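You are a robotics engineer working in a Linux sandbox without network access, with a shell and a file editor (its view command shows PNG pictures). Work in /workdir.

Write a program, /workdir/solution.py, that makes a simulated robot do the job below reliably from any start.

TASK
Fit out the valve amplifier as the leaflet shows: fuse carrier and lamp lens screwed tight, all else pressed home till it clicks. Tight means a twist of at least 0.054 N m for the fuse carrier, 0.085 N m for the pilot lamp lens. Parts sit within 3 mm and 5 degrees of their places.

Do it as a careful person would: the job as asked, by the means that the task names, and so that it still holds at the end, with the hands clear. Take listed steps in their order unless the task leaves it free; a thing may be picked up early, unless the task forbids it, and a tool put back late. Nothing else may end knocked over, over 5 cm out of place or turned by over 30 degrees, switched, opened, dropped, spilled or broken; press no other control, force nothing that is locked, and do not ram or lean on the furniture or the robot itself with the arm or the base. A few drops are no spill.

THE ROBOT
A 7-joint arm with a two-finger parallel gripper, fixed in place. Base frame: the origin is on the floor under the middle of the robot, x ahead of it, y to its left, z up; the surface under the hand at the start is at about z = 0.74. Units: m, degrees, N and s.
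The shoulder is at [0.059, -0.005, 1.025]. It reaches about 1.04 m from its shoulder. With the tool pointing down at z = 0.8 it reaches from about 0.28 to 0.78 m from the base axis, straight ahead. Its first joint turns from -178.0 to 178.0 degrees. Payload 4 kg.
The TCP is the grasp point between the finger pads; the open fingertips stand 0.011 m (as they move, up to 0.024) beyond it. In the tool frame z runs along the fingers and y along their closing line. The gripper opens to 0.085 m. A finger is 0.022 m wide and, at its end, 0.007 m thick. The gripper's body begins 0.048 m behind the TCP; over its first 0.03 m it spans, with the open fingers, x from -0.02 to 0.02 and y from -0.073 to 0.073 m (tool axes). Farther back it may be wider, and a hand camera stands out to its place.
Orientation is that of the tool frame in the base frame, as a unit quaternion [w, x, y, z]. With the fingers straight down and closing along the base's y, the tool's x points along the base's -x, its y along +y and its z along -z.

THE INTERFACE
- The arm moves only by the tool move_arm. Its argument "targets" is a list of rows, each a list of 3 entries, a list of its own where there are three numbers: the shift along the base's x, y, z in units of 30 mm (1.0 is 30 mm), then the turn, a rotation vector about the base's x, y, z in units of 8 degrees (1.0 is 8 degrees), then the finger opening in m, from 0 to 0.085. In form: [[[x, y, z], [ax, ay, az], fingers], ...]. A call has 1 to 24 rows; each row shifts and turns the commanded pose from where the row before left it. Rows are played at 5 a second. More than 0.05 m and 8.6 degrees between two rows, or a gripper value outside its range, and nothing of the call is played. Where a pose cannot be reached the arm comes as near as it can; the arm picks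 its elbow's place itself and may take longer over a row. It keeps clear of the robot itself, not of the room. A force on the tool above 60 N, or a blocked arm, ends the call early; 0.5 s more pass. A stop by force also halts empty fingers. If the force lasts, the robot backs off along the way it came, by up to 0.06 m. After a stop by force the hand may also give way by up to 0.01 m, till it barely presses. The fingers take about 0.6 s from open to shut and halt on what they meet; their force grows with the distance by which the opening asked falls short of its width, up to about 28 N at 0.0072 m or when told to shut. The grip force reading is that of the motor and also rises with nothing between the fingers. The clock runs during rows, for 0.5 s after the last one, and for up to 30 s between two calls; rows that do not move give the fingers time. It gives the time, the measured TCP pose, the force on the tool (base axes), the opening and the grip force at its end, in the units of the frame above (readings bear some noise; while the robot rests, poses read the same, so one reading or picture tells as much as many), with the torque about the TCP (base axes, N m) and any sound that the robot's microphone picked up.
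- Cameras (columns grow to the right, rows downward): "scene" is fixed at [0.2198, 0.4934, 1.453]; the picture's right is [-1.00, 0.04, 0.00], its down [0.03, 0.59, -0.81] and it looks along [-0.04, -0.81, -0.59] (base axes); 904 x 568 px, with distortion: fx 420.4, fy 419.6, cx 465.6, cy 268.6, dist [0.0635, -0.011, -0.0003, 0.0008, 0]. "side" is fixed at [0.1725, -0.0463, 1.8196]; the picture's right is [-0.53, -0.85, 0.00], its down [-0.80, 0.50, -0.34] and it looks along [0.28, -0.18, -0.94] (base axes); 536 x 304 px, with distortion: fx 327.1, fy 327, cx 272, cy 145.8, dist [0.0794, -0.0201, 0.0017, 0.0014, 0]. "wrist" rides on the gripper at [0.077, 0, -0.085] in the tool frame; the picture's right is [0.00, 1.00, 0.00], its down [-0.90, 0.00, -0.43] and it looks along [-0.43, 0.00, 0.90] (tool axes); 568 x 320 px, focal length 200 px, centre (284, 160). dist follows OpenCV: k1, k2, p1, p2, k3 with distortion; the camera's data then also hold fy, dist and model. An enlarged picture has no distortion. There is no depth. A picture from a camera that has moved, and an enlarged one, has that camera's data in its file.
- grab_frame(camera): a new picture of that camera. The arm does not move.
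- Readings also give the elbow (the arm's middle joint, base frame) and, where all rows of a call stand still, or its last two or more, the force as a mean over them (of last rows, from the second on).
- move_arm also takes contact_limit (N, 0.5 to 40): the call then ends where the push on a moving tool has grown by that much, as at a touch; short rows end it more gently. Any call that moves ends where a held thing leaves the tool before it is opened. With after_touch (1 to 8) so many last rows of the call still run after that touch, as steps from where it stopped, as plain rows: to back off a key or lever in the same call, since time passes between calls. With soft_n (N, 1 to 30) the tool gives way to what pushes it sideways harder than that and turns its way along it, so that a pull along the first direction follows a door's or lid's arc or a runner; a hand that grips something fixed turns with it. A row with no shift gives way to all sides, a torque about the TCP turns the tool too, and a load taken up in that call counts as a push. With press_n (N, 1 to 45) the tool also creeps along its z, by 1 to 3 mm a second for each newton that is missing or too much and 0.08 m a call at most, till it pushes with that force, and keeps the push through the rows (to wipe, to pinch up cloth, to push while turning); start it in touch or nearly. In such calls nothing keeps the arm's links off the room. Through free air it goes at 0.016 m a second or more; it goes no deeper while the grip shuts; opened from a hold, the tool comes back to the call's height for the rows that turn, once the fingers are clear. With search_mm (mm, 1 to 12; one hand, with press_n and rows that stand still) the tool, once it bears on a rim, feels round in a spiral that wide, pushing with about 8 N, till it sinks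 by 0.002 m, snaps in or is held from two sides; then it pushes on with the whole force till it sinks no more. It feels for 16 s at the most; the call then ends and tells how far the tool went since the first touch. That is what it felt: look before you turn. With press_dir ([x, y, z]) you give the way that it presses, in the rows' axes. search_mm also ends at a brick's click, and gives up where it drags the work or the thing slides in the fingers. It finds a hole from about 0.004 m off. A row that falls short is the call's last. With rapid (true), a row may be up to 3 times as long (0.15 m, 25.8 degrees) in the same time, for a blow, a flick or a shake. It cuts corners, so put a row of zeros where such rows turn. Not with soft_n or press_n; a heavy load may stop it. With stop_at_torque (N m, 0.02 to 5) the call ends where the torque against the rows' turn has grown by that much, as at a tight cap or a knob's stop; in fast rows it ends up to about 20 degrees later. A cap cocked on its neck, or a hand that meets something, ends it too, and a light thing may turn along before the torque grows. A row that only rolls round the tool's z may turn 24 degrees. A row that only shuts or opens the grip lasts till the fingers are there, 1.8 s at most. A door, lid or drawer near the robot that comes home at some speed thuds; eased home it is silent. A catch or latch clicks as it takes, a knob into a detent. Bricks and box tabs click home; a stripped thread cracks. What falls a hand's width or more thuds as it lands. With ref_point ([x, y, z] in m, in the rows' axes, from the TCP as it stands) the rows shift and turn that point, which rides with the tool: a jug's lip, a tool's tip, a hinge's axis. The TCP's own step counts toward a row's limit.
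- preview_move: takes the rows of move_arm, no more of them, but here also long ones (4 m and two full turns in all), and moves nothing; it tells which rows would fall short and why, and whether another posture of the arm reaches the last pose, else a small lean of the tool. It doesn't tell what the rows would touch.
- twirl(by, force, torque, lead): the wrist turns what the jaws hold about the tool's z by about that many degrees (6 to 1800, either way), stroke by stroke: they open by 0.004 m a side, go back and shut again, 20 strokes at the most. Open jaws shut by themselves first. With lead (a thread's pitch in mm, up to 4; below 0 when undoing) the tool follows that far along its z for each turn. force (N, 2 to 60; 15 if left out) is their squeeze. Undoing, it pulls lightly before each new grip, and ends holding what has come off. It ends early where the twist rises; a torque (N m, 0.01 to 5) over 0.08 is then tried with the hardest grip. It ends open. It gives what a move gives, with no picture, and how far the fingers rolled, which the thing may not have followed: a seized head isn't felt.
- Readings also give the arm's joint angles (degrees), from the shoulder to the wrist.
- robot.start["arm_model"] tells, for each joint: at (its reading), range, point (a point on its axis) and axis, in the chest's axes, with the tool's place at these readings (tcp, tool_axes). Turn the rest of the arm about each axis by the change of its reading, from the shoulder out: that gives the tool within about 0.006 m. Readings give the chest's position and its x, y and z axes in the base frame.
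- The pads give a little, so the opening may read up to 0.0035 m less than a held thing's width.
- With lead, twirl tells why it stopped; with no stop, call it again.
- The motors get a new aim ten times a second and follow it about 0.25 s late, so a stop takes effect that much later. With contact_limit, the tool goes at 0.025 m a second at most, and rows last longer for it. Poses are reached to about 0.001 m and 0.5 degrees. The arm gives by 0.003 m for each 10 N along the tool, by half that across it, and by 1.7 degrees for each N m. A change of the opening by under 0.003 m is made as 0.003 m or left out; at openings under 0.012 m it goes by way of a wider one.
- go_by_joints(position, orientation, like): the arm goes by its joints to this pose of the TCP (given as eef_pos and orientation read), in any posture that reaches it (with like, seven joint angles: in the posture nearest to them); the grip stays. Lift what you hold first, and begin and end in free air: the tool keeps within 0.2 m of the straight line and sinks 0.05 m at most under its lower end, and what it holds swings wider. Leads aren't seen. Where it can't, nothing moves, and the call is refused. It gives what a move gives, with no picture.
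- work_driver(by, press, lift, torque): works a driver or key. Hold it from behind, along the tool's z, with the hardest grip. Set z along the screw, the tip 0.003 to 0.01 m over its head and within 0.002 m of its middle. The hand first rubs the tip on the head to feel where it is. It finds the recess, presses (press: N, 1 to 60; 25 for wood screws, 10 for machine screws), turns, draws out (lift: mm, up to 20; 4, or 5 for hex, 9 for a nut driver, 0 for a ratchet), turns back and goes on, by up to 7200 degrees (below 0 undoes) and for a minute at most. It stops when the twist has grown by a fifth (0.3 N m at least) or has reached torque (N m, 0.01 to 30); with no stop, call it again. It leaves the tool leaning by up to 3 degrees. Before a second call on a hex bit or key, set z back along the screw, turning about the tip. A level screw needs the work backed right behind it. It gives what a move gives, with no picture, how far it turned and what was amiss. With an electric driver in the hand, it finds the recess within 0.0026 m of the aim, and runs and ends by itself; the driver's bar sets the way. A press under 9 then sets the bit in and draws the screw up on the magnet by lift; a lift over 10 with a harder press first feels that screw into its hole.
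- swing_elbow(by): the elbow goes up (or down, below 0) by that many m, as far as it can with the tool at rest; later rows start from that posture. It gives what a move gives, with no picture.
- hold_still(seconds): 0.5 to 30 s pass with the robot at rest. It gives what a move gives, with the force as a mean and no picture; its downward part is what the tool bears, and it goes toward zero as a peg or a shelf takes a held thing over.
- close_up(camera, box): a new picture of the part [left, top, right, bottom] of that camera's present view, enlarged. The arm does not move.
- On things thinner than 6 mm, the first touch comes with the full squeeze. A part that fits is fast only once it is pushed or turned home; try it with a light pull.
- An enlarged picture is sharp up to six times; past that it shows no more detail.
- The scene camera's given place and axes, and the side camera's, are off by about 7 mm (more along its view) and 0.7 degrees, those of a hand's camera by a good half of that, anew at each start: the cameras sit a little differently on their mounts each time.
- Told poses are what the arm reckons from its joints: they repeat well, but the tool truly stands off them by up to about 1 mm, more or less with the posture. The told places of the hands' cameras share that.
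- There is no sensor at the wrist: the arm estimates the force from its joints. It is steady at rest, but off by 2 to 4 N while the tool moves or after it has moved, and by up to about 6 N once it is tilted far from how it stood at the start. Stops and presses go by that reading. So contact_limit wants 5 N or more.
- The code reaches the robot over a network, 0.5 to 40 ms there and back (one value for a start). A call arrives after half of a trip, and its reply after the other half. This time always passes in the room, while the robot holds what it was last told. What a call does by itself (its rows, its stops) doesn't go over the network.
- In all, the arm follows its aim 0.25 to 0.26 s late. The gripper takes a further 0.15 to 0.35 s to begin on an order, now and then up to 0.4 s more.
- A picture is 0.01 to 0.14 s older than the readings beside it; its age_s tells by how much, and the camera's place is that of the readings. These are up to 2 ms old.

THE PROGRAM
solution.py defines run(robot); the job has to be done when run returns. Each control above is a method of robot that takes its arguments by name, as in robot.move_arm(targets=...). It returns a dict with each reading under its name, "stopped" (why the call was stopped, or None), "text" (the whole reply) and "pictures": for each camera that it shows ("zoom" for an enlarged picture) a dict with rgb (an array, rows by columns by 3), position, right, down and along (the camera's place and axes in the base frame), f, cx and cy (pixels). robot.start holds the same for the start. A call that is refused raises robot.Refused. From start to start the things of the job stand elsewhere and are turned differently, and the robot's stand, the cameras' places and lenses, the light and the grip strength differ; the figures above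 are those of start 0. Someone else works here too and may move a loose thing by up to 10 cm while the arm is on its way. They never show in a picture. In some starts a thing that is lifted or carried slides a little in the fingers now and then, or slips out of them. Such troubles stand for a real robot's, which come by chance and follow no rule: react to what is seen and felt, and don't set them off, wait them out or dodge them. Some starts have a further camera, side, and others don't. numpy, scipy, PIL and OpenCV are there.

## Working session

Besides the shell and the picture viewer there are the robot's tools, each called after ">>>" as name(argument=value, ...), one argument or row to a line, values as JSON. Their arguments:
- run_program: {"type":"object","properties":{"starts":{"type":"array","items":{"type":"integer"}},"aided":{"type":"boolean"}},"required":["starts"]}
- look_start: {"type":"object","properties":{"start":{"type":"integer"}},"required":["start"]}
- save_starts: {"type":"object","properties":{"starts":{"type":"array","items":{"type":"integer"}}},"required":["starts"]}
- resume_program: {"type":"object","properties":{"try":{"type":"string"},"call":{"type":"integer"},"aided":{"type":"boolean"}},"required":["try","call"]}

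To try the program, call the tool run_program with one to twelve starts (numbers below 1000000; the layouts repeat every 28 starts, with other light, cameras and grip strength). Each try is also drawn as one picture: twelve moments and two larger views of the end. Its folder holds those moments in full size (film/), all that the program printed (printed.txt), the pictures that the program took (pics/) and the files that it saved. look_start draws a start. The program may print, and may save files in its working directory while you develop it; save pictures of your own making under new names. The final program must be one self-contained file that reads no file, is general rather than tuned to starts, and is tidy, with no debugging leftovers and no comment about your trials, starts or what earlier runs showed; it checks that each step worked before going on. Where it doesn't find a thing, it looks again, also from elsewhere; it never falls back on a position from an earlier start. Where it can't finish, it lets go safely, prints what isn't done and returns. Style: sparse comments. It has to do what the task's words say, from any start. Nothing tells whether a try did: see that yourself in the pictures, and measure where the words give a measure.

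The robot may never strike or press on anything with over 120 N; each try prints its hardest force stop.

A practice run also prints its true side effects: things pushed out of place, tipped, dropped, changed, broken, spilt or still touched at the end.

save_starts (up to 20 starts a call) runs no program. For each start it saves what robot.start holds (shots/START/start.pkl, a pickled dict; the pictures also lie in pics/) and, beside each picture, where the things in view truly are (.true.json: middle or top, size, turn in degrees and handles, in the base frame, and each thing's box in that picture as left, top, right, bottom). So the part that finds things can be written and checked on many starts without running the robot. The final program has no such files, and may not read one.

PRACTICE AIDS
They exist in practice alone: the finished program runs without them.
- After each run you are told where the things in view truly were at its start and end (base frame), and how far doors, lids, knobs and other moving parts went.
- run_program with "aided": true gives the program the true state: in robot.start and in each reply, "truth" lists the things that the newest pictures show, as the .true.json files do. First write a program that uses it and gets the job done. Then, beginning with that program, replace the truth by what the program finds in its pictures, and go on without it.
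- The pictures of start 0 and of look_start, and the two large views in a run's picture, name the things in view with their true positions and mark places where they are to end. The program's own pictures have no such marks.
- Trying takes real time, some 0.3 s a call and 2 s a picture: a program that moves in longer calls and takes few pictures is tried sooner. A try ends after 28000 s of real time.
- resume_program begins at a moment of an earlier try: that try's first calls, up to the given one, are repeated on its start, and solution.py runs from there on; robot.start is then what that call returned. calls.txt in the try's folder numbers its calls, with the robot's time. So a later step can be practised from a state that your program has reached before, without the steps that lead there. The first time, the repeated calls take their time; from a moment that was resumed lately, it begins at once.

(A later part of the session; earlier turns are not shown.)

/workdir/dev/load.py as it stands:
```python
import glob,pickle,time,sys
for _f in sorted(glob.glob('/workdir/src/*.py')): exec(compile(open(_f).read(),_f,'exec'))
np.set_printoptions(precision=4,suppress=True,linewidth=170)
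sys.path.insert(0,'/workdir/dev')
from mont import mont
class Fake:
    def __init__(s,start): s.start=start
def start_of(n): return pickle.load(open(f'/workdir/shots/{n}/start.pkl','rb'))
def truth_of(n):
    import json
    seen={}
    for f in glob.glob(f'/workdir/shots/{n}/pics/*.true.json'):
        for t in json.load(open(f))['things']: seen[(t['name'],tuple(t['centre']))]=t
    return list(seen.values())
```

```bash
cd /workdir && cat src/f_colour.py src/g_fit.py
```

```text
# ---------------------------------------------------------------- telling parts from what is behind them

MAT, WOOD, RED = 1, 2, 3
SURFACES = {"table": MAT, "board": WOOD, "rack": WOOD, "handle block": WOOD, "bulb block": WOOD, "chassis": RED}
PLAIN_LIGHT = {MAT: (4.15, 4.40, 4.165), WOOD: (5.09, 4.92, 4.56)}  # log of red, green and blue


def step_up(x, middle, width):
    return np.clip((x - middle) / width + 0.5, 0, 1)


def backdrop(view, world):
    """Which fixed surface each pixel would show, how far off it is, and whether it is level."""
    h, w = view.rgb.shape[:2]
    rays = view.rays(np.stack(np.meshgrid(np.arange(0.5, w, 2), np.arange(0.5, h, 2)), -1)).astype(np.float32)
    depth = np.full(rays.shape[:2], 3, np.float32)
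    surface, level = np.zeros((2, *depth.shape), np.uint8)
    for name, (middle, half, axes) in world.boxes.items():
        eye, slope = (view.at - middle) @ axes, 1 / (rays @ axes.astype(np.float32) + 1e-9)
        a, b = slope * (-half - eye).astype(np.float32), slope * (half - eye).astype(np.float32)
        entries, exits = cv2.split(np.minimum(a, b)), cv2.split(np.maximum(a, b))
        near, far = functools.reduce(np.maximum, entries), functools.reduce(np.minimum, exits)
        hit = (near < far) & (near > 0) & (near < depth)
        depth[hit], surface[hit], level[hit] = near[hit], SURFACES.get(name, 0), (near == entries[2])[hit]
    return [cv2.resize(image, (w, h), interpolation=cv2.INTER_NEAREST) for image in (surface, depth, level)]


def hand_mask(view):
    p, r, width = view.hand
    balls = hand_balls(round(float(np.clip(width, 0, FULL_OPEN)), 3))
    points = p + balls[:, :3] @ r.T
    depth = (points - view.at) @ view.axes[:, 2]
    mask = np.zeros(view.rgb.shape[:2], np.uint8)
    for pixel, radius, z in zip(view.project(points), balls[:, 3], depth):
        if z > 0.035 and radius < 0.012:
            cv2.circle(mask, np.round(pixel).astype(int), int((radius + 0.002) * 1.15 * view.focal[0] / z), 1, -1)
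    return mask > 0


def log_colour(view):
    return np.log(cv2.GaussianBlur(view.rgb.astype(np.float32), (0, 0), 0.9) + 3)


def colour_cast(views, world):
    offsets = []
    for view in views:
        surface, colour = backdrop(view, world)[0], log_colour(view)
        offsets += [np.median(colour[surface == kind], 0) - plain for kind, plain in PLAIN_LIGHT.items()
                    if (surface == kind).mean() > 0.08]
    return np.median(offsets, 0).astype(np.float32)


def local_mean(image, weight, radius):
    small = [cv2.resize(x, None, fx=0.125, fy=0.125, interpolation=cv2.INTER_AREA) for x in (image * weight, weight)]
    total, count = (cv2.GaussianBlur(x, (0, 0), radius / 8) for x in small)
    return cv2.resize(total / (count + 1e-3), image.shape[::-1])


def sort_pixels(view, world, cast):
    """Maps of how much each pixel looks like a loose thing and like each finish."""
    r, g, b = cv2.split(log_colour(view) - cast)
    warm, blue = r - g, b - g
    surface, view.depth, level = backdrop(view, world)
    scale = view.focal[0] / np.median(view.depth[surface > 0] if surface.any() else view.depth)
    slack = np.ones((2 * int(0.003 * scale) + 1,) * 2, np.uint8)
    looks = {MAT: step_up(-warm, 0.13, 0.09) * step_up(-blue, 0.10, 0.10) * step_up(g, 2.9, 0.6),
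             WOOD: step_up(-blue - 0.1 * np.maximum(4.6 - g, 0), 0.26, 0.1) * step_up(warm, 0.08, 0.08)
             * step_up(-warm, -0.38, 0.1) * step_up(blue, -0.97, 0.2) * step_up(g, 3.2, 0.5),
             RED: step_up(warm, 0.28, 0.15) * step_up(blue + np.maximum(3.9 - g, 0), -0.45, 0.15)}
    too_dark = np.zeros_like(g)
    for kind in (MAT, WOOD):
        top = cv2.erode(((surface == kind) & level).astype(np.uint8), slack).astype(np.float32)
        too_dark += top * step_up(local_mean(g, top * looks[kind], 0.015 * scale) - g, 0.62, 0.3)
    sheen = top * step_up(g, 4.8, 0.2)
    for channel, tolerance in ((blue, 0.07), (g, 0.10)):
        sheen = sheen * step_up(-np.abs(channel - local_mean(channel, top, 0.015 * scale)), -tolerance, 0.04)
    bare = np.max([looks[kind] * cv2.dilate((surface == kind).astype(np.uint8), slack) for kind in looks], 0)
    loose = 1 - np.maximum(bare * (1 - too_dark), cv2.erode(sheen, np.ones((3, 3))))
    grey = step_up(-np.hypot(warm - 0.02, blue + 0.08), -0.32, 0.15)
    dark = np.max([step_up(-g, -4.5, 0.5) * grey, step_up(-np.maximum(r, b), -3.5, 0.4), too_dark * bare], 0)
    pale = step_up(g, 4.45, 0.6) * grey
    orange = np.maximum(step_up(warm, 0.3, 0.12) * step_up(-blue, 0.4, 0.2), step_up(-blue, 0.9, 0.3)) * (1 - dark)
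    _, patches, stats, _ = cv2.connectedComponentsWithStats((orange * loose > 0.3).astype(np.uint8))
    orange[(stats[:, cv2.CC_STAT_AREA] > (0.05 * scale) ** 2)[patches]] = 0
    view.hidden = hand_mask(view)
    view.soft = cv2.GaussianBlur(np.sqrt(view.rgb.astype(np.float32) + 2), (0, 0), 0.9)
    known = (cv2.erode((surface > 0).astype(np.uint8), slack) > 0) & ~view.hidden
    view.room = (view.depth + np.float32(0.003)) * known
    view.maps = np.dstack([loose, dark * loose, pale * loose, orange * loose]).astype(np.float32)
    return view
# ---------------------------------------------------------------- fitting a part's shape to pictures


@functools.lru_cache(maxsize=None)
def samples(kind, count=260):
    """Points spread over a part and over a halo round it, with normals, in the part's frame."""
    edges = np.r_[0, np.cumsum(kind.sides)]
    fine = np.linspace(0, edges[-1], 2000, endpoint=False)
    area = np.cumsum(np.interp(fine, edges, kind.radii))
    s = np.interp((np.arange(count) + 0.5) / count * area[-1], area, fine)
    side = np.searchsorted(edges, s) - 1
    finishes = np.array(kind.finishes)[side]
    radius = np.interp(s, edges, kind.radii) * np.where(finishes == "glass", 0.5, 1)
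    around = heading(np.arange(count) * 137.508)
    points = radius[:, None] * around + np.interp(s, edges, kind.heights)[:, None] * UP
    normals = kind.normals[side, :1] * around + kind.normals[side, 1:] * UP

    corners = np.c_[kind.radii, kind.heights]
    slopes = np.radians(np.r_[np.linspace(-85, -15, 30), np.zeros(60), np.linspace(15, 85, 30)])
    outward = np.c_[np.cos(slopes), np.sin(slopes)]
    base = corners[(outward @ corners.T).argmax(1)]
    base[30:90, 1] = np.linspace(0, kind.length, 60)
    base[30:90, 0] = np.max([kind.radius_at(base[30:90, 1] + d * MM) for d in (-2, 0, 2)], 0)
    base += 2.5 * MM * outward
    halo = base[:, :1] * around[:120] + base[:, 1:] * UP
    halo_normals = outward[:, :1] * around[:120] + outward[:, 1:] * UP
    return (np.c_[np.vstack([points, halo]), np.ones(count + 120)].T.astype(np.float32),
            np.vstack([normals, halo_normals]).T.astype(np.float32),
            np.array([FINISHES[name] for name in finishes], np.float32), finishes == kind.mark)


def region_score(kind, middle, axis, views):
    """How well the colours in the views agree with the part at each of these poses, from -1 to 1."""
    points, normals, finish, marked = samples(kind)
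    n = len(finish)
    frame, foot = frame_along(axis), middle - axis * kind.length / 2
    rising = frame[:, 2].astype(np.float32) @ normals[:, :n]
    total, weight, mark, mark_weight = np.zeros((4, len(middle)))
    for view in views:
        some = np.flatnonzero(view.inside(view.project(middle), -5))
        if not len(some):
            continue
        lens = np.array([[view.focal[0], 0, view.centre[0]], [0, view.focal[1], view.centre[1]], [0, 0, 1]])
        pose = np.concatenate([frame[some], (foot[some] - view.at)[..., None]], -1)
        u, v, z = np.moveaxis((lens @ view.axes.T @ pose).astype(np.float32) @ points, 1, 0)
        u, v = u / z, v / z
        seen = cv2.remap(view.room, u, v, cv2.INTER_NEAREST) > z
        maps = cv2.remap(view.maps, u, v, cv2.INTER_LINEAR)
        sight = unit(view.at - middle[some]).astype(np.float32)
        facing = (sight[:, None] @ frame[some].astype(np.float32))[:, 0] @ normals
        area = np.maximum(facing[:, :n], 0)
        mirrors_ground = 2 * area * rising[some] < sight[:, 2:] - 0.25
        area *= 1 - finish[:, 5] * mirrors_ground
        rim = np.maximum(1 - np.abs(facing[:, n:]) / 0.35, 0) * seen[:, n:]
        area *= seen[:, :n] / (area.sum(1, keepdims=True) + 1e-6)
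        value = area * (finish[:, 0] + np.einsum("hnc,nc->hn", maps[:, :n], finish[:, 1:5]))
        share = area.sum(1)
        total[some] += value.sum(1) - 0.8 * share * (rim * maps[:, n:, 0]).sum(1) / (rim.sum(1) + 0.5)
        weight[some] += np.sqrt(share)
        mark[some] += value @ marked
        mark_weight[some] += area @ marked
    return 0.7 * total / np.maximum(weight + 0.3, 2.0) + 0.3 * mark / (mark_weight + 0.4 * marked.mean())


def holes_for(kind):
    """Where the foot of such a part is when it stands in something, and how much higher it may be."""
    return ([(part.foot, 0) for part in HOLDERS if part.kind is kind]
            + [(seat.home.foot, seat.rim - seat.home.foot[2]) for seat in SEATS if seat.home.kind is kind])


def rest_gaps(kind, middle, axis, world, spacing=0.007):
    """How far the part at each pose hovers over the bench, on its lower and its higher side, and sinks in."""
    heights = np.r_[kind.heights[1:-1], np.arange(spacing, kind.length - MM, spacing)]
    radii = np.r_[kind.radii[1:-1], kind.radius_at(heights[len(kind.radii) - 2:])]
    down = unit(axis * axis[:, 2:] - UP + 1e-4 * EX)
    rings = np.stack([down, -down, np.cross(axis, down), np.cross(down, axis)], 1)
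    spokes = (heights - kind.length / 2)[:, None, None] * axis[:, None, None] + radii[:, None, None] * rings[:, None]
    gaps = world.distance(middle[:, None, None] + spokes, reach=0.012, loose=False).reshape(len(middle), -1)
    ahead = (spokes * unit(axis * [1, 1, 0] + 1e-4 * EX)[:, None, None]).sum(-1).reshape(gaps.shape)
    sides = np.array([np.where(sign * ahead > -0.1 * kind.length, gaps, 0.012).min(1) for sign in (-1, 1)])
    foot = middle - axis * kind.length / 2
    for hole, play in holes_for(kind):
        held = (np.linalg.norm(foot[:, :2] - hole[:2], axis=1) < 0.005) & (axis[:, 2] > 0.95)
        rise = foot[held, 2] - hole[2]
        sides[:, held] = rise - rise.clip(0, play)
    return np.maximum(sides.min(0), 0), np.maximum(sides.max(0), 0), np.maximum(-sides.min(0), 0)


def climb(score, middle, axis, shift, tilt, rounds, tries=24):
    """Improves several poses at once by trying others near them."""
    chance = np.random.default_rng(0)
    rows = np.arange(len(middle))
    for k in range(rounds):
        scale = 0.2 ** (k / (rounds - 1)) * chance.choice([0, 0.5, 1, 1], (len(middle), tries, 2))
        scale[:, 0] = 0
        middles = middle[:, None] + shift * scale[..., :1] * chance.normal(size=(len(middle), tries, 3))
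        axes = unit(axis[:, None] + np.radians(tilt) * scale[..., 1:] * chance.normal(size=middles.shape))
        scores = score(middles.reshape(-1, 3), axes.reshape(-1, 3)).reshape(-1, tries)
        best = scores.argmax(1)
        middle, axis, scores = middles[rows, best], axes[rows, best], scores[rows, best]
    return middle, axis, scores


def resting_score(kind, views, world):
    def score(middle, axis):
        hover, teeter, sink = (np.clip(gap / MM - 0.5, 0, None) for gap in rest_gaps(kind, middle, axis, world))
        misfit = 0.02 * np.minimum(hover, 8) + 0.012 * np.minimum(teeter, 5) + 0.04 * sink
        return region_score(kind, middle, axis, views) - misfit
    return score


def visible_edges(part, view, spacing):
    """Points and tangents of the part's contour and rims as the view sees them."""
    kind, frame = part.kind, part.frame
    eye = (view.at - part.foot) @ frame
    points, tangents = [], []
    for i, (radial, axial) in enumerate(kind.normals):
        if radial > 0.3 and kind.finishes[i] != "pins":
            count = max(1, round(kind.sides[i] / spacing))
            t = (np.arange(count) + 0.5) / count
            r, h = (x[i] + t * (x[i + 1] - x[i]) for x in (kind.radii, kind.heights))
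            cosine = (r - axial * (eye[2] - h) / radial) / max(np.hypot(*eye[:2]), 1e-6)
            r, h, cosine = (x[np.abs(cosine) < 1] for x in (r, h, cosine))
            for sign in (-1, 1):
                out = heading(bearing(eye) + sign * np.degrees(np.arccos(cosine)))
                points.append(r[:, None] * out + h[:, None] * UP)
                tangents.append(radial * UP - axial * out)
    rims = [(h * MM, r * MM, None) for h, r in kind.rings]
    rims += [(kind.heights[i], kind.radii[i], i) for i in range(1, len(kind.sides)) if kind.grips]
    for h, r, i in rims:
        count = round(2 * np.pi * r / spacing)
        out = heading(np.arange(count) * 360 / count)
        ring = r * out + h * UP
        sight = unit(eye - ring)
        if i is None:
            shown = np.arange(count) % 2 == 0
        else:
            before, after = ((sight * (radial * out + axial * UP)).sum(1) for radial, axial in kind.normals[i - 1:i + 1])
            sharp = kind.normals[i - 1] @ kind.normals[i] < 0.75 or kind.finishes[i - 1] != kind.finishes[i]
            shown = (np.maximum(before, after) > 0) & (sharp | (np.minimum(before, after) < 0))
            shown &= not kind.finishes[i - 1] == kind.finishes[i] == "pins"
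        points.append(ring[shown])
        tangents.append(np.cross(UP, out)[shown])
    points, tangents = (np.vstack([np.zeros((0, 3)), *x]) for x in (points, tangents))
    path = points[:, None] + unit(eye - points)[:, None] * np.arange(0.002, kind.length, 0.002)[:, None]
    side = np.clip(np.searchsorted(kind.heights, path[..., 2]) - 1, 0, len(kind.sides) - 1)
    solid = np.array([{"glass": 0.5, "pins": 0.4}.get(name, 1.0) for name in kind.finishes])[side]
    within = np.hypot(path[..., 0], path[..., 1]) < solid * kind.radius_at(path[..., 2]) - 0.4 * MM
    free = ~(within & (path[..., 2] > 0) & (path[..., 2] < kind.length - MM)).any(1)
    return part.foot + points[free] @ frame.T, tangents[free] @ frame.T


def edge_profiles(part, view, moves, offsets, others):
    """For each edge point, the edge strength across it, and how far each move shifts it that way."""
    points, tangents = map(np.vstack, zip(*[visible_edges(piece, view, 0.0016) for piece in part.pieces()]))
    pixels = view.project(points)
    depth = (points - view.at) @ view.axes[:, 2]
    shown = view.inside(pixels, 4)
    column, row = np.round(pixels[shown]).astype(int).T
    shown[shown] = (view.depth[row, column] > depth[shown] - 0.004) & ~view.hidden[row, column]
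    path = points[:, None] + unit(view.at - points)[:, None] * np.arange(0.004, 0.1, 0.005)[:, None]
    shown &= distance_to(others, path).min(1) > -MM
    if shown.sum() < 5:
        return np.zeros((0, len(offsets))), np.zeros((0, len(moves)))
    points, tangents, pixels = points[shown], tangents[shown], pixels[shown]
    scale = (view.focal[0] / depth[shown])[:, None]
    along = unit(view.project(points + 1e-4 * tangents) - pixels)
    across = along[:, ::-1] * [1, -1]
    strip = 0
    for step in np.linspace(-0.6, 0.6, 5) * MM:
        grid = (pixels + step * scale * along)[:, None] + offsets[:, None] * (scale * across)[:, None]
        strip = strip + cv2.remap(view.soft, *cv2.split(grid.astype(np.float32)), cv2.INTER_CUBIC,
                                  borderMode=cv2.BORDER_REPLICATE) / 5
    slope = np.gradient(strip, axis=1) / ((offsets[1] - offsets[0]) * scale[..., None])
    strength = np.linalg.norm(slope, axis=-1) + np.linalg.norm(slope - slope.mean(-1, keepdims=True), axis=-1)
    strength /= ndimage.maximum_filter1d(strength, 15, axis=1) + 0.25
    shifts = [view.project(points + 1e-3 * (shift + np.cross(spin, points - part.middle))) - pixels
              for shift, spin in moves]
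    return strength, np.stack([(d * across).sum(1) for d in shifts], 1) / scale * 1e3


def snap_to_edges(part, views, shifts=np.eye(3), spins=None, reach=2.0, others=()):
    """The part moved, along these shifts and about these axes, till its edges lie on those seen."""
    chance = np.random.default_rng(0)
    offsets = np.arange(-60, 61) * 0.1 * MM
    lever = max(part.kind.length * 0.4, part.kind.radius)
    others = [other for other in others if other is not part and np.linalg.norm(other.middle - part.middle) < 0.16]
    for spread in (reach / 2, 0.25):
        axes = part.frame.T[:3 if part.kind is HANDLE else 2] if spins is None else spins
        moves = [(shift * MM, np.zeros(3)) for shift in shifts] + [(np.zeros(3), a * MM / lever) for a in axes]
        strength, effect = map(np.vstack, zip(*[edge_profiles(part, v, moves, offsets, others) for v in views]))
        if len(strength) < 12:
            return replace(part, score=0.0)
        best, rows = np.zeros(len(moves)), np.arange(len(strength))
        for size in np.geomspace(spread, 0.04, 12):
            smooth = ndimage.gaussian_filter1d(strength, max(size * 3, 0.5), axis=1)
            trials = best + size * chance.normal(size=(400, len(moves)))
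            place = np.clip((trials @ effect.T - offsets[0]) / (offsets[1] - offsets[0]) + 0.5, 0, len(offsets) - 1)
            scores = smooth[rows, place.astype(int)].mean(1)
            best = trials[np.argsort(-scores)[:12]].mean(0)
        part = part.moved(*np.tensordot(best, np.array(moves), 1))
    return replace(part, score=scores.max() - strength.mean())


def hole_contrast(shield, views):
    """How plainly the views show the small hole of the closed end at the shield's top rather than at its foot."""
    total = 0
    ring = heading(np.arange(0, 360, 10)) @ shield.frame.T
    for view in views:
        for sign, end in ((1, shield.at(shield.kind.length)), (-1, shield.foot)):
            facing = sign * unit(view.at - end) @ shield.axis
            points = end + np.array([3.7, 4.4, 6.6, 7.5])[:, None, None] * MM * ring
            u, v = cv2.split(view.project(points).astype(np.float32))
            if facing > 0.25 and (cv2.remap(view.room, u, v, cv2.INTER_NEAREST) > (end - view.at) @ view.axes[:, 2]).all():
                light = np.log(cv2.remap(view.soft, u, v, cv2.INTER_LINEAR).mean(-1))
                step = np.abs(light[2] - light[1]) - np.abs(light[3] - light[2]) - np.abs(light[1] - light[0])
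                total += sign * facing * np.clip(np.median(step) - 0.03, -0.1, 0.1) * 10
    return total
```

```bash
cd /workdir && cat src/h_survey.py dev/main.py dev/hooks.py dev/L dev/off.py; cat dev/cfg.json
```

```text
# ---------------------------------------------------------------- finding the parts

SURVEY = ((0.36, 0.03, ((180, 35), (-90, 5), (-70, 45))),  # x, y and the (azimuth, tilt) to look from
          (0.33, -0.19, ((0, 35), (90, 25), (180, 40), (-90, 35))),
          (0.0, -0.21, ((0, 30), (-90, 30), (180, 30))),
          (-0.33, -0.19, ((0, 40), (90, 25), (-90, 35), (180, 35))),
          (-0.40, 0.05, ((-100, 45), (-60, 5), (0, 40))),
          (-0.19, 0.04, ((0, 0), (-90, 30))),
          (0.08, 0.03, ((0, 0),)))
CELL = 0.003
LEAST_SCORE = 0.18
FIELD_LOW, FIELD_CELLS = np.array([-0.64, -0.41, TABLE + 0.002]), (440, 235, 50)
DIRECTIONS = np.vstack([slant(np.arange(count) * 360 / count, np.full(count, tilt)) for tilt, count in
                        ((0, 1), (22, 8), (45, 12), (68, 18), (90, 30), (112, 18), (135, 10), (180, 1))])


def carve(views, world):
    """Cells that look loose from all sides, and their mean maps."""
    nx, ny, nz = FIELD_CELLS
    votes, counts = np.zeros((2, nz, ny, nx), np.uint16)
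    for view in views:
        h, w = view.room.shape
        fall = view.rays(np.stack(np.meshgrid(np.arange(w), np.arange(h)), -1))[..., 2]
        lowest = np.where((view.room > 0) & (fall < 0), (view.at[2] + fall * view.room - FIELD_LOW[2]) / CELL, 255)
        image = np.dstack([view.maps[..., 0] * 255, lowest.clip(0, 255)]).astype(np.uint8)
        lens = np.array([[view.focal[0], 0, view.centre[0]], [0, view.focal[1], view.centre[1]], [0, 0, 1]])
        for k in range(nz):
            plane = lens @ view.axes.T @ np.c_[CELL * EX, CELL * EY, FIELD_LOW + k * CELL * UP - view.at]
            loose, floor = cv2.split(cv2.warpPerspective(image, plane, (nx, ny), borderValue=(0, 255),
                                                         flags=cv2.INTER_NEAREST | cv2.WARP_INVERSE_MAP))
            seen = (floor <= k) & (plane[2, 0] * np.arange(nx) + plane[2, 1] * np.arange(ny)[:, None] > -plane[2, 2])
            votes[k] += loose * seen
            counts[k] += seen
    cells = np.argwhere((counts >= 2) & (votes > 165 * counts))[:, ::-1]
    points = FIELD_LOW + CELL * cells
    cells = cells[(world.distance(points, reach=0.005, loose=False) > MM) & (distance_to(world.fitted, points) > 0.003)]
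    points = FIELD_LOW + CELL * cells
    maps, count = np.zeros((len(cells), 4)), np.full((len(cells), 1), 0.3)
    for view in views:
        pixels, depth = view.project(points), (points - view.at) @ view.axes[:, 2]
        seen = np.flatnonzero(view.inside(pixels) & (depth > 0))
        column, row = np.round(pixels[seen]).astype(int).T
        shown = view.room[row, column] > depth[seen]
        maps[seen[shown]] += view.maps[row, column][shown]
        count[seen[shown]] += 1
    return cells, maps / count


def spread_out(middle, axis, scores, apart, count):
    """The best poses that differ in place or direction."""
    order, chosen = np.argsort(-scores), []
    while len(order) and len(chosen) < count:
        i = order[0]
        chosen.append(i)
        order = order[(np.linalg.norm(middle[order] - middle[i], axis=1) > apart) | (axis[order] @ axis[i] < 0.85)]
    return middle[chosen], axis[chosen]


def rough_poses(kind, cells, maps, world):
    """Poses whose axis runs through cells of the right colours: any way round, and standing."""
    volume = np.zeros(FIELD_CELLS, np.int32)
    volume[tuple(cells.T)] = np.arange(1, len(cells) + 1)
    heights = np.linspace(max(kind.peg * 0.6, 0.003), kind.length - 0.003, 7)
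    finish = np.array([FINISHES[kind.finishes[i - 1]] for i in np.searchsorted(kind.heights, heights)])
    value = np.vstack([np.zeros(4), maps]) @ finish[:, 1:5].T + finish[:, 0]
    anchor = 6 if kind is SHIELD else 5
    seeds = cells[(value[1:, anchor] > 0.1) & (cells.sum(1) % 2 == 0)]
    seeds = seeds[::len(seeds) // 12000 + 1]
    if not len(seeds):
        return
    scores = 0
    for k, height in enumerate(heights):
        at = seeds[:, None] + np.round(DIRECTIONS * (height - heights[anchor]) / CELL).astype(int)
        scores = scores + value[volume.ravel()[np.ravel_multi_index(at.T, FIELD_CELLS, mode="clip").T], k]
    for best in (np.argpartition(-scores, 3, 1)[:, :3], np.zeros((len(seeds), 1), int)):
        axis = DIRECTIONS[best].reshape(-1, 3)
        middle = np.repeat(FIELD_LOW + CELL * seeds, best.shape[1], 0) + axis * (kind.length / 2 - heights[anchor])
        merit = np.take_along_axis(scores, best, 1).ravel()
        order = np.argsort(-merit)
        order = order[np.unique(np.c_[middle // 0.005, axis // 0.5][order], axis=0, return_index=True)[1]]
        order = order[np.argsort(-merit[order])[:5000]]
        middle, axis, merit = middle[order], axis[order], merit[order]
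        hover, _, sink = rest_gaps(kind, middle, axis, world, spacing=kind.length / 2)
        if best.shape[1] == 1:
            merit[hover + sink > 0.003] -= 100
        middle, axis = spread_out(middle, axis, merit - 0.4 * (hover + 2 * sink) / MM, 0.006, 220 * best.shape[1])
        yield np.vstack([middle, middle]), np.vstack([axis, -axis])


def candidates(kind, cells, maps, views, world, count):
    """Likely poses of a kind of part."""
    score = resting_score(kind, views, world)
    pools = [spread_out(middle, axis, score(middle, axis), 0.012, 8 + 5 * count)
             for middle, axis in rough_poses(kind, cells, maps, world)]
    if pools:
        pools = [spread_out(*climb(score, *map(np.vstack, zip(*pools)), 0.003, 12, 5, tries=14), 0.012, 6 + 4 * count)]
    pools += [(hole[None] + UP * (kind.length + play) / 2, UP[None]) for hole, play in holes_for(kind)]
    if not pools:
        return []
    return [Part.about(kind, *pose) for pose in zip(*climb(score, *map(np.vstack, zip(*pools)), 0.002, 8, 8))]


def handle_score(handle, views):
    """Upright legs mirror what they stand on, so legs count only as far as they lie."""
    bar, left, _, right, _ = (region_score(piece.kind, piece.middle[None], piece.axis[None], views)[0]
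                              for piece in handle.pieces())
    legs = 0.25 * (1 - abs(handle.axis[2]))
    return (1 - 2 * legs) * bar + legs * (left + right)


def handle_candidates(cells, maps, views, world):
    """Handles in their holes, and handles with their bar on a steel rod that lies somewhere."""
    handles = [part for part in HOLDERS + [seat.home for seat in SEATS] if part.kind is HANDLE]
    handles = [replace(handle, score=handle_score(handle, views)) for handle in handles]
    for bar in candidates(BAR, cells, maps, views, world, 2):
        around = []
        for up in heading(np.arange(0, 360, 10)) @ bar.frame.T if bar.score > LEAST_SCORE else ():
            handle = Part(HANDLE, bar.middle - BAR_HEIGHT * up, np.c_[np.cross(bar.axis, up), bar.axis, up])
            if up[2] < 0.8 and abs(world.distance(handle.skin(0.02), reach=0.01, loose=False).min()) < 0.004:
                around.append(replace(handle, score=handle_score(handle, views)))
        handles += sorted(around, key=lambda handle: -handle.score)[:1]
    return handles


def overlap(a, b):
    """How deep two parts lie in each other."""
    balls = []
    for part in (a, b):
        rows = []
        for piece in part.pieces():
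            length = piece.kind.length
            h = np.linspace(0.12, 0.88, 9) * length
            rows.append(np.c_[piece.at(h), np.minimum(piece.kind.radius_at(h), np.minimum(h, length - h))])
        balls.append(np.vstack(rows))
    a, b = balls[0][:, None], balls[1]
    return (a[..., 3] + b[:, 3] - np.linalg.norm(a[..., :3] - b[:, :3], axis=-1)).max()


def best_set(options, wanted):
    """The choice of parts, clear of each other, that explains the most."""
    options = [part for part in options if part.score > LEAST_SCORE and part.kind in wanted]
    if not options:
        return []
    kinds = set(wanted)
    rules = [[part.kind is kind for part in options] for kind in kinds]
    for a, b in itertools.combinations(options, 2):
        if np.linalg.norm(a.middle - b.middle) < 0.1 and overlap(a, b) > 0.005:
            rules.append([part in (a, b) for part in options])
    limits = [wanted.count(kind) for kind in kinds] + [1] * (len(rules) - len(kinds))
    sizes = [sum(piece.kind.length * piece.kind.radius for piece in part.pieces()) ** 0.5 / MM for part in options]
    gains = [(part.score - 0.8 * LEAST_SCORE) * size for part, size in zip(options, sizes)]
    choice = milp(-np.array(gains), integrality=1, bounds=(0, 1), constraints=(np.array(rules, float), 0, limits))
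    return [part for part, taken in zip(options, choice.x) if taken > 0.5]


def cloth_heaps(cells):
    """Cylinders that fill the rags lying on the table."""
    ground = np.zeros(FIELD_CELLS[:2], bool)
    ground[tuple(cells[cells[:, 2] == 1, :2].T)] = True
    inward = ndimage.distance_transform_edt(ndimage.binary_closing(np.pad(ground, 3, "edge"), iterations=3))[3:-3, 3:-3]
    spots = np.argwhere(inward[::8, ::8] >= 5) * 8
    return [(FIELD_LOW + CELL * np.r_[spot, 0], UP, min(0.01 + 1.2 * CELL * inward[tuple(spot)], 0.07), 0.016)
            for spot in spots]


def find_parts(views, world, wanted):
    """The wanted parts that the views show, and the heaps of cloth."""
    cells, maps = carve(views, world)
    cloth = maps[:, 0] - maps[:, 1:].sum(1) > 0.6
    free = np.flatnonzero(~cloth)
    options = handle_candidates(cells[free], maps[free], views, world) if HANDLE in wanted else []
    found = best_set([part for part in options if part.axis[2] > 0.9], wanted)
    for kinds in ((RECTIFIER, POWER, SHIELD), (SMALL, LENS), (FUSE, BULB, CREAM_KNOB, BLACK_KNOB)):
        sure = [part for part in found if part.score > 0.35 and (part.kind.radius > 0.012 or part.axis[2] > 0.9)]
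        left = free[distance_to(sure, FIELD_LOW + CELL * cells[free]) > 0.003]
        options += [part for kind in kinds if kind in wanted
                    for part in candidates(kind, cells[left], maps[left], views, world, wanted.count(kind))]
        options = [part for part in options if all(overlap(part, other) < 0.005 for other in world.fitted
                                                   if (part.kind, other.kind) not in ((LENS, BULB), (SHIELD, SMALL)))]
        found = best_set(options, wanted)
    return found, cloth_heaps(cells[cloth])


exec(open('/workdir/dev/exp.py').read())
import json,os,traceback,builtins
from PIL import Image
CFG=json.load(open('/workdir/dev/cfg.json'))
LOG=open('log.txt','w'); T0=time.time()
KN={k.name:k for k in ALL}
def log(*a): builtins.print(*a,file=LOG,flush=True)
SAID={}
def print(*a):
    log('PRINT',*a); SAID[a[0]]=SAID.get(a[0],0)+1
    if SAID[a[0]]>=CFG.get('same',3) and not a[0].startswith('('): raise Abort('same')
class Spy:
    def __init__(s,robot): s.robot=robot; s.start=robot.start; s.n=0; s.w={}; s.truth=[]; s.F=None; s.Refused=robot.Refused; s.t=0
    def __getattr__(s,k):
        f=getattr(s.robot,k)
        def g(**a):
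            t0=time.time(); r=f(**a); s.w[k]=s.w.get(k,0)+time.time()-t0; s.n+=1; s.t=r.get('time',s.t)
            if r.get('pictures'): s.truth=r.get('truth',[])
            if k=='twirl': log('KEYS',[x for x in r])
            skip=('time','eef_pos','orientation','force','ft_torque','width','grasp_force','joint angles','elbow','joints allow','chest','mean force')
            extra=[l for l in r['text'].split('\n') if not l.startswith(skip)]
            if s.F and 'eef_pos' in r and k not in('close_up','grab_frame'):
                A=s.F.arm; p=(np.array(r['eef_pos'])-A.origin)@A.axes*1000
                log(f"    c{s.n} t{s.t:.0f} {k} {len(a.get('targets',[])) or ''} {({x:y for x,y in a.items() if x not in('targets','press_dir','like','position','orientation')}) or ''} p {p.round(1)} F {(np.array(r.get('mean force',r['force']))@A.axes).round(1)} w {r['width']*1000:.1f} J {np.round(r['joint angles']).astype(int).tolist()}",extra or '')
            elif any('heard' in l for l in extra): log('    c',s.n,k,extra)
            return r
        return g
def true_of(part):
    A=SPY.F.arm; T=[t for t in things(A,SPY.truth,TN[part.kind])]
    return min(T,key=lambda t:np.linalg.norm(t['c']-part.middle),default=None)
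def vs(part,r=None):
    t=true_of(part)
    if t is None: return 'no truth'
    e=(part.middle-t['c'])*1000
    return f"err {(e if r is None else e@r).round(1)} tilt {angle_between(part.axis,UP):.1f}/{t['tilt']}"
NP=[0]
def pic(name,views,parts):
    NP[0]+=1
    if CFG.get('pics',1): Image.fromarray(np.hstack([overlay(v,parts) for v in views])).save(f'{NP[0]:03d}_{name}.jpg',quality=90)
    return NP[0]
def dump(name,views,**k):
    if CFG.get('dump',1): pickle.dump(dict(k,cast=SPY.F.scout.cast,views=[dict({a:b for a,b in v.picture.items()},at=v.at,axes=v.axes,hand=v.hand,tag='') for v in views]),open(f'{NP[0]:03d}_{name}.pkl','wb'))
def ser(p): return (p.kind.name,p.foot,p.frame,p.score)
def des(t): return Part(KN[t[0]],*t[1:])
def gd(k): return f"tilt {k.grasp.tilt:3.0f} cam{'+' if k.grasp.r[2,0]>0 else '-'} w {k.grasp.width*1000:.0f} open {k.opening*1000:.0f} h {(k.grasp.p+tip_reach(k.grasp.width)*k.grasp.r[:,2])[2]*1000:.0f} lean {angle_between(k.r[:,2],-UP):3.0f} cost {k.cost:.1f}"
def hook(cls,name):
    def deco(g):
        f=getattr(cls,name); setattr(cls,name,lambda s,*a,**k:g(f,s,*a,**k))
    return deco
exec(open('/workdir/dev/hooks.py').read())
_locate=locate_bench
def locate_bench(arm,eyes):
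    F=SPY.F; n=None
    if CFG.get('resume'):
        S=pickle.load(open(CFG['resume'],'rb')); eyes.mount=S['mount']; arm.reading=SPY.robot.start; arm.aim=arm.p,arm.r; arm.set_bench(*S['bench']); arm.opening=S['opening']
        W=F.world; W.loose=[des(t) for t in S['loose']]; W.heaps=S['heaps']; W.unseen=[]; F.scout.cast=S['cast']; F.stale=S['stale']; SPY.n=S['n']
        W.fitted=[s.home for i,s in enumerate(SEATS) if i not in S['open']]; F.open_seats=[SEATS[i] for i in S['open']]
        CFG['seats']=[i for i in CFG.get('seats') or range(19) if i>=S['seat']]
        return
    if CFG.get('cached'):
        n=which(SPY)
        if n is not None and os.path.exists(f'/workdir/data/{n}/found.pkl'):
            o,yaw,eyes.mount=pickle.load(open(f'/workdir/dev/cal{n}.pkl','rb')); arm.set_bench(o,yaw)
            W=F.world; W.loose=[des(t) for t in pickle.load(open(f'/workdir/data/{n}/found.pkl','rb'))]; W.heaps=pickle.load(open(f'/workdir/data/{n}/heap.pkl','rb')); W.unseen=[]
            F.scout.cast=colour_cast(loadviews(f'/workdir/data/{n}/shots.pkl')[:20:4],W); F.stale=False
            arm.by_joints(np.array([0,-0.2,1.0]),hand_axes(90,0)); return
    _locate(arm,eyes); log('bench',arm.origin,arm.yaw,eyes.mount,'shoulder',arm.kin.shoulder)
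@hook(Fitter,'__init__')
def _(f,s,robot): f(s,robot); SPY.F=s
@hook(Fitter,'attend')
def _(f,s,seat):
    i=SEATS.index(seat)
    if CFG.get('seats') and i not in CFG['seats']: return
    W=s.world; pickle.dump(dict(first=SPY.start,mount=s.eyes.mount,bench=(s.arm.origin,s.arm.yaw),opening=s.arm.opening,loose=[ser(p) for p in W.loose],heaps=W.heaps,cast=s.scout.cast,stale=s.stale,n=SPY.n,seat=i,open=[SEATS.index(x) for x in s.open_seats]),open(f'state{i}.pkl','wb'))
    log(f'== seat {i} {seat.home.kind.name} {seat.label} call {SPY.n} sim {SPY.t:.0f} real {time.time()-T0:.0f}')
    return f(s,seat)
_run=run
def run(robot):
    global SPY
    SPY=Spy(robot)
    if CFG.get('resume'): SPY.start=pickle.load(open(CFG['resume'],'rb'))['first']
    try:
        if CFG.get('seats'):
            F=Fitter(SPY); F.work()
        else: _run(SPY)
    except Exception:
        log(traceback.format_exc()); builtins.print(traceback.format_exc()[-120:])
    builtins.print(len(SPY.F.open_seats),'open;',str(SAID)[:500])
    log(f'END sim {SPY.t:.0f} real {time.time()-T0:.0f} calls {SPY.n} cpu {time.process_time():.0f} wait {({k:round(v) for k,v in SPY.w.items()})}')
@hook(Scout,'survey')
def _(f,s,wanted):
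    log('  survey'); seen=[]; g=s.eyes.go_and_see
    def spy(*a,**k): v=g(*a,**k); seen.append(v); return v
    s.eyes.go_and_see=spy
    try: f(s,wanted)
    finally: del s.eyes.go_and_see
    NP[0]+=1; dump('survey',seen,fitted=[ser(p) for p in s.world.fitted],wanted=[k.name for k in wanted])
    log(f'  survey #{NP[0]} found {len(s.world.loose)}/{len(wanted)}'); [log('      ',desc(p)) for p in s.world.loose]
@hook(Scout,'examine')
def _(f,s,part):
    try: b=f(s,part)
    except Trouble:
        k=pic('lost',s.views,[part]); dump('examine',s.views,part=ser(part),others=[ser(p) for p in s.others(part)]); log(f'  examine #{k} LOST',desc(part),vs(part)); raise
    k=pic('examine',s.views,[b]); t=true_of(b); dump('examine',s.views,part=ser(part),others=[ser(p) for p in s.others(b)],truth=t)
    log(f'  examine #{k}',desc(b),vs(b),'moved',((b.middle-part.middle)*1000).round(1),round(angle_between(b.axis,part.axis))); return b
@hook(Scout,'look')
def _(f,s,*a,**k): s.last=f(s,*a,**k); return s.last
@hook(Scout,'confirm')
def _(f,s,part):
    s.last=None
    try: return f(s,part)
    finally:
      if s.last is not None:
        g,=s.guesses(part,[s.last],[part.axis]); e=snap_to_edges(part,[s.last],(EX,EY),[],others=s.others(part))
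        k=pic('confirm',[s.last],[part]); dump('confirm',[s.last],part=ser(part),others=[ser(p) for p in s.others(part)],truth=true_of(part))
        log(f'  confirm #{k} region {g.score:.2f} off {((g.middle-part.middle)*1000).round(1)} edge {e.score:.2f} off {((e.middle-part.middle)*1000).round(1)}',vs(part))
@hook(Scout,'in_hand')
def _(f,s,load):
    b=f(s,load); A=s.arm; w0,w1=load.carried(A.p,A.r),b.carried(A.p,A.r)
    k=pic('held',[s.last],[w1]); dump('held',[s.last],part=ser(w0),truth=true_of(w0))
    log(f'  held #{k} edge {b.score:.2f} foot shift {((w1.foot-w0.foot)*1000).round(1)} turn {angle_between(b.axis,load.axis):.1f} | before',vs(w0),'| after',vs(w1)); return b
@hook(Hands,'take')
def _(f,s,part,pick): log('  take',gd(pick),'at',(pick.p*1000).round(1)); return f(s,part,pick)
@hook(Hands,'hover')
def _(f,s,*a):
    p,r=f(s,*a); log('  hover',(p*1000).round(1),'lean',round(angle_between(r[:,2],-UP)),'az',round(bearing(r[:,0]))); return p,r
@hook(Hands,'put_down')
def _(f,s,*a): log('  put_down'); b=f(s,*a); log('  put at',desc(b)); return b
@hook(Fitter,'fit')
def _(f,s,seat,*a,**k):
    f(s,seat,*a,**k)
    v=s.scout.look(seat.home); k=pic('done',[v],[seat.home]); dump('done',[v],part=ser(seat.home),truth=true_of(seat.home)); log(f'  done #{k}',vs(seat.home))

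@hook(Hands,'press_on')
def _(f,s,*a): print('(press_on)'); return f(s,*a)
@hook(Fitter,'clear_way')
def _(f,s,*a): log('  clear_way'); return f(s,*a)
class Abort(Exception): pass
@hook(Fitter,'recover')
def _(f,s,*a):
    if time.time()-T0>CFG.get('limit',3000): raise Abort('time')
    return f(s,*a)
#!/bin/bash
# L run from to [width] : log slice with calls
sed -n "/$2/,/$3/p" /workdir/runs/$1*/log.txt | grep -v "^       " | sed 's/move_arm //; s/the force on the tool changed by as much as was asked/touch/; s/the commanded pose .*//; s/^    c/c/' | cut -c1-${4:-190}
exec(open('/workdir/dev/exp.py').read())
import os
from PIL import Image
KN={k.name:k for k in ALL}
def des(t): return Part(KN[t[0]],*t[1:])
def mkview(s):
    v=View.__new__(View); v.picture=s; v.rgb=s['rgb']; v.focal=np.array([s['f'],s.get('fy',s['f'])]); v.centre=np.array([s['cx'],s['cy']])-0.5
    v.dist=s.get('dist'); v.at=s['at']; v.axes=s['axes']; v.hand=s.get('hand'); return v
def loaddump(f):
    D=pickle.load(open(f,'rb')); W=World(); W.unseen=[]
    D['V']=[sort_pixels(mkview(s),W,D['cast']) for s in D['views']]
    S=Scout.__new__(Scout); S.world=W; S.cast=D['cast']; D['S']=S
    if 'part' in D: D['P']=des(D['part']); W.loose=[D['P']]+[des(t) for t in D.get('others',[])]
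    return D
def dumps(pat,kind): return sorted(glob.glob(f'/workdir/runs/{pat}*/*_{kind}.pkl'))
def nm(f): return '/'.join(f.split('/')[-2:]).replace('_start','s').split('_')[0]
{"cached":1,"limit":2400}
```

```bash
cd /workdir && cat src/e_calib.py dev/exp.py | head -260
```

```text
# ---------------------------------------------------------------- finding the chassis


CALIBRATION_VIEWS = ((-0.02, -0.07, 90, 30, 0.28), (-0.18, -0.03, 60, 40, 0.30), (0.12, -0.09, -10, -10, 0.23),
                     (0.10, -0.08, 120, -10, 0.24), (0.21, -0.10, 130, 45, 0.30), (0.03, -0.17, 170, 45, 0.28),
                     (-0.24, -0.14, 190, -10, 0.23))


def redness(rgb):
    rgb = rgb.astype(np.float32) + 4
    r, g, b = np.moveaxis(rgb, -1, 0)
    return (r > 1.3 * g) & (r - g > 15) & (np.abs(g - b) < 0.33 * (r - g))


def greenness(rgb):
    r, g, b = np.moveaxis(rgb.astype(np.float32) + 4, -1, 0)
    return (g > 1.12 * r) & (g > 1.02 * b)


def woodiness(rgb):
    r, g, b = np.moveaxis(rgb.astype(np.float32) + 4, -1, 0)
    return (r > 1.05 * g) & (r < 1.5 * g) & (g > 1.18 * b) & (r > 70)


def rough_bench(views, shoulder):
    """Middle and turn of the red chassis on its wooden board; the views are in the base frame."""
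    step, middle = 0.005, np.array([shoulder[0] + 0.3, shoulder[1], 0])
    red, wood = 0, 0
    for view in views:
        half = (0.7, 0.9)
        red = red + view.flatten(redness(view.rgb).astype(np.float32), middle + UP * DECK, half, step)[0]
        wood = wood + view.flatten(woodiness(view.rgb).astype(np.float32), middle + UP * BOARD, half, step)[0]
    grid = np.stack(np.meshgrid(*[np.arange(-90, 91) * step] * 2), -1)
    best = (0, None, None)
    for yaw in range(-90, 90, 2):
        x, y = np.abs(grid @ turn(UP, yaw)[:2, :2]).transpose(2, 0, 1)
        top = (x < DECK_HALF[0]) & (y < DECK_HALF[1])
        rim = (x < DECK_HALF[0] + 0.03) & (y < DECK_HALF[1] + 0.03) & ~top
        board = (x > 0.23) & (x < 0.41) & (y < 0.12)
        score = (cv2.filter2D(red, -1, (top - 0.5 * rim).astype(np.float32) / top.sum(), borderType=0)
                 + cv2.filter2D(wood, -1, 0.4 * board.astype(np.float32) / board.sum(), borderType=0))
        j, i = np.unravel_index(score.argmax(), score.shape)
        if score[j, i] > best[0]:
            best = score[j, i], middle + np.array([i - score.shape[1] // 2, j - score.shape[0] // 2, 0]) * step, yaw
    score, origin, yaw = best
    if score < 0.35:
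        return None
    return origin, yaw if heading(yaw + 90) @ (origin - shoulder) > 0 else wrap(yaw + 180)


def dial_pattern(step):
    x, y = np.meshgrid(*[np.arange(-round(0.02 / step), round(0.02 / step) + 1) * step] * 2)
    pattern = np.zeros(x.shape, np.float32)
    for a in np.radians(np.linspace(-45, 225, 11)):
        along, across = x * np.cos(a) + y * np.sin(a) - 0.0154, y * np.cos(a) - x * np.sin(a)
        pattern += np.exp(-(along / 0.0019) ** 4 - (across / 0.0007) ** 2)
    return pattern, (np.abs(np.hypot(x, y) - 0.0155) < 0.0035).astype(np.float32)


def fine_marks(view, middle, half, step):
    """Thin bright marks on the plane through middle."""
    flat, seen = view.flatten(view.rgb[..., 1].astype(np.float32), middle, half, step)
    size = int(0.003 / step) | 1
    flat = cv2.GaussianBlur(flat, (0, 0), 0.8)
    return np.minimum(cv2.morphologyEx(flat, cv2.MORPH_TOPHAT, np.ones((size, size), np.uint8)), 90) * seen


def peak(score):
    j, i = np.unravel_index(score.argmax(), score.shape)
    spot = np.array([i, j], float)
    if 0 < i < score.shape[1] - 1 and 0 < j < score.shape[0] - 1:
        for k, (a, b, c) in enumerate((score[j, i - 1:i + 2], score[j - 1:j + 2, i])):
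            spot[k] += (a - c) / (2 * (a - 2 * b + c) - 1e-9)
    return spot - (np.array(score.shape[::-1]) - 1) / 2, score[j, i]


def find_dials(view, reach):
    """Pairs of a dial's place and its pixel, for the dials that the view shows whole."""
    step, found = 0.0002, []
    pattern, ring = dial_pattern(step)
    for dial in DIALS:
        if not view.inside(view.project(dial + 0.018 * heading(np.arange(0, 360, 45)))).all():
            continue
        marks = fine_marks(view, dial, (0.02 + reach,) * 2, step)
        spot, score = peak(np.nan_to_num(cv2.matchTemplate(marks, pattern, cv2.TM_CCOEFF_NORMED, mask=ring),
                                         posinf=0, neginf=0))
        if score > 0.7:
            found.append((dial, view.project(dial + np.r_[spot * step, 0])))
    return found


def fit_mount(arm, eyes, sightings):
    """Fits the bench frame and the hand camera's mount to the dials seen; gives the misfit."""
    def misfit(x):
        errors = [x[4:7] / 0.005 * 0.1, x[7:] / 0.007 * 0.1, [x[2] / 0.001 * 0.1]]
        for view, dials in sightings:
            view.place(x[:3], turn(UP, np.degrees(x[3])), x[4:])
            errors += [(view.on_level(pixel, DECK) - dial)[:2] / MM for dial, pixel in dials]
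        return np.concatenate(errors)

    fit = least_squares(misfit, np.r_[arm.origin, np.radians(arm.yaw), eyes.mount], x_scale=0.001,
                        loss="soft_l1", f_scale=0.3)
    arm.set_bench(fit.x[:3], np.degrees(fit.x[3]))
    eyes.mount = fit.x[4:]
    return np.sqrt(np.mean(misfit(fit.x)[7:] ** 2)) * MM


def locate_bench(arm, eyes):
    """Finds the chassis, then calibrates the hand camera on its dials."""
    def look_from_above(origin, yaw):
        arm.set_bench(origin, yaw)
        pose = eyes.pose_for(np.array([0, -0.03, DECK]), 0.36, 90, 25, above=8)
        arm.by_joints(*pose)
        arm.call("hold_still", seconds=0.5)
        arm.set_bench(np.zeros(3), 0.0)
        return eyes.wrist()

    views = [View(picture, arm) for picture in arm.robot.start["pictures"].values()]
    for attempt in range(5):
        arm.set_bench(np.zeros(3), 0.0)
        guess = rough_bench(views, arm.kin.shoulder)
        if guess is None:
            side = (0, 45, -45, 0, 0)[attempt]
            guess = arm.kin.shoulder * [1, 1, 0] + 0.55 * heading(side), side - 90
        above = look_from_above(*guess)
        views += [above, eyes.fixed("scene")]
        guess = rough_bench([above], arm.kin.shoulder)
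        if guess is None:
            continue
        arm.set_bench(*guess)
        if calibrate(arm, eyes):
            return
    raise Trouble("the chassis was not found")


def calibrate(arm, eyes):
    sightings, error, eyes.mount = [], np.inf, np.zeros(6)
    for x, y, azimuth, lean, distance in CALIBRATION_VIEWS:
        pose = eyes.pose_for(np.array([x, y, DECK]), distance, azimuth, lean, above=12)
        if arm.kin.room(*pose) < -4 or not eyes.mover.travel(*pose, rest=3):
            continue
        for middle in (DIALS[:3].mean(0), DIALS[2:].mean(0)):
            view = eyes.wrist(middle, 0.10 if azimuth == 90 else 0.13)
            sightings.append((view, find_dials(view, 0.02)))
        if sum(len(dials) for _, dials in sightings) < 3:
            return False
        error = fit_mount(arm, eyes, sightings)
    return sum(len(dials) for _, dials in sightings) >= 16 and error < 0.5 * MM


exec(open('/workdir/dev/load.py').read())
SHOTS=[]
def brief(arm,tag=''):
    r=arm.reading
    skip=('time','eef_pos','orientation','force','ft_torque','width','grasp_force','joint angles','elbow','joints allow','chest','mean force')
    extra=[l for l in r['text'].split('\n') if not l.startswith(skip)]
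    print(tag,r['time'],(arm.p*1000).round(1),'F',arm.force.round(1),'T',r['ft_torque'],'w',r['width'],r['grasp_force'],'J',np.round(r['joint angles']).astype(int),extra or '')
def keep(v,tag=''):
    v.tag=tag; SHOTS.append(dict(v.picture,tag=tag,at=v.at,axes=v.axes,hand=getattr(v,'hand',None))); return v
def save(): pickle.dump(SHOTS,open('shots.pkl','wb'))
def fixed_zoom(arm,point,zoom=6,cam='scene'):
    pic=arm.robot.start['pictures'][cam] if 'pictures' in arm.robot.start and cam in arm.robot.start['pictures'] else START['pictures'][cam]
    v=View(pic,arm); size=np.array(v.rgb.shape[1::-1]); half=size/2/zoom
    m=np.clip(v.project(point),half,size-half)
    v=View(arm.robot.close_up(camera=cam,box=np.r_[m-half,m+half].tolist())['pictures']['zoom'],arm); v.hand=arm.p,arm.r,arm.width
    return v
def things(arm,truth,name):
    return [dict(t,c=(np.array(t['centre'])-arm.origin)@arm.axes) for t in truth if name in t['name']]
def loadviews(path):
    out=[]
    for s in pickle.load(open(path,'rb')):
        v=View.__new__(View); v.picture=s; v.rgb=s['rgb']; v.focal=np.array([s['f'],s.get('fy',s['f'])]); v.centre=np.array([s['cx'],s['cy']])-0.5
        v.dist=s.get('dist'); v.at=s['at']; v.axes=s['axes']; v.tag=s['tag']; v.hand=s.get('hand'); v.on_hand=True; out.append(v)
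    return out
class DevRobot:
    """Fills in what a resumed start lacks."""
    def __init__(s,robot,n):
        s.robot=robot; st=start_of(n); s.start=dict(st); s.start.update({k:v for k,v in robot.start.items() if k!='pictures'}); s.first=st
    def __getattr__(s,k): return getattr(s.robot,k)
def setup(robot,n=0,cal=None):
    st=start_of(n); arm=Arm(Fake(st)); w=World(); M=Mover(arm,w); eyes=Eyes(M); arm.robot=DevRobot(robot,n); arm.robot.start['chest position']=st['chest position']; arm.reading=robot.start
    o,yaw,eyes.mount=pickle.load(open(cal or f'/workdir/dev/cal{n}.pkl','rb')); arm.set_bench(o,yaw); arm.opening=min(arm.width,0.085)
    return arm,eyes,w,M
class X:
    def __init__(s,robot,n=0):
        s.arm,s.eyes,s.W,s.M=setup(robot,n)
    def T(s,p,r,tag=''):
        p=np.array(p); s.M.travel(p,r); brief(s.arm,tag)
    def show(s,tag,zoom=4,spin=0,off=0.025):
        arm=s.arm; v=View(arm.robot.first['pictures']['scene'],arm)
        p=v.at+v.axes[:,2]*0.40; z=v.axes[:,1]; x=turn(z,spin)@v.axes[:,2]; r=np.array([x,np.cross(z,x),z]).T
        s.T(p,r,'show'); arm.call('hold_still',seconds=0.5); keep(fixed_zoom(arm,p+off*z,zoom),tag)
    def tr(s,name,near=None):
        T={}
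        for cam in ('wrist','scene'):
            for t in things(s.arm,s.arm.robot.grab_frame(camera=cam).get('truth',[]),name): T[tuple(t['centre'])]=t
        for t in T.values():
            if near is None or np.linalg.norm(t['c'][:2]-near[:2])<0.05: print('   TRUTH',t['name'],(t['c']*1000).round(1),'tilt',t['tilt'],'yaw',t['yaw'],t['foot_top_z'],{k:v for k,v in t.items() if k not in('name','c','tilt','yaw','foot_top_z','centre','size','box')})
    def pick(s,xy,tipz,w,az,tag,open_=0.022,lift=0.04):
        arm=s.arm; r=hand_axes(az,0); arm.opening=min(w+open_,0.085); z=tipz+tip_reach(w)
        s.T([*xy,z+0.06],r,'above '+tag); arm.call('hold_still',seconds=0.5)
        keep(s.eyes.wrist(np.array([*xy,tipz]),0.07),tag)
        arm.line(np.array([*xy,z]),step=0.02); brief(arm,'down')
        arm.fingers(0.0); brief(arm,'shut')
        arm.shift(lift*UP,step=0.015); brief(arm,'up'); keep(s.eyes.wrist(arm.p-0.02*UP,0.08),'held')
    def press(s,n,rows=10,**k):
        s.arm.play([s.arm.row()]*rows,press_n=n,press_dir=[0,0,-1],**k); brief(s.arm,f'press{n}{k}')
ALL=[HANDLE,HANDLE,BULB,FUSE,LENS]+[CREAM_KNOB]*2+[BLACK_KNOB]*3+[SMALL]*3+[SHIELD]*3+[RECTIFIER]+[POWER]*2
TN={HANDLE:'handle',BULB:'bulb',FUSE:'fuse',LENS:'lens',CREAM_KNOB:'knob',BLACK_KNOB:'knob',SMALL:'small',SHIELD:'shield',RECTIFIER:'rect',POWER:'power'}
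def desc(p): return f"{p.kind.name[:11]:11s} {(p.middle*1000).round(1)} az {bearing(p.axis):4.0f} tilt {angle_between(p.axis,UP):5.1f} sc {p.score:.2f}"
def overlay(v,parts,col=(255,255,0)):
    im=(255*(v.rgb/255.)**0.75).astype(np.uint8)
    for p in parts:
        if not v.inside(v.project(p.middle),-80): continue
        for q in v.project(np.vstack([visible_edges(x,v,0.0016)[0] for x in p.pieces()])):
            if v.inside(q): im[int(round(q[1])),int(round(q[0]))]=col
    return im
def which(robot):
    pos=robot.start['pictures']['scene']['position']
    for n in range(14):
        if np.allclose(start_of(n)['pictures']['scene']['position'],pos,atol=1e-5): return n
```

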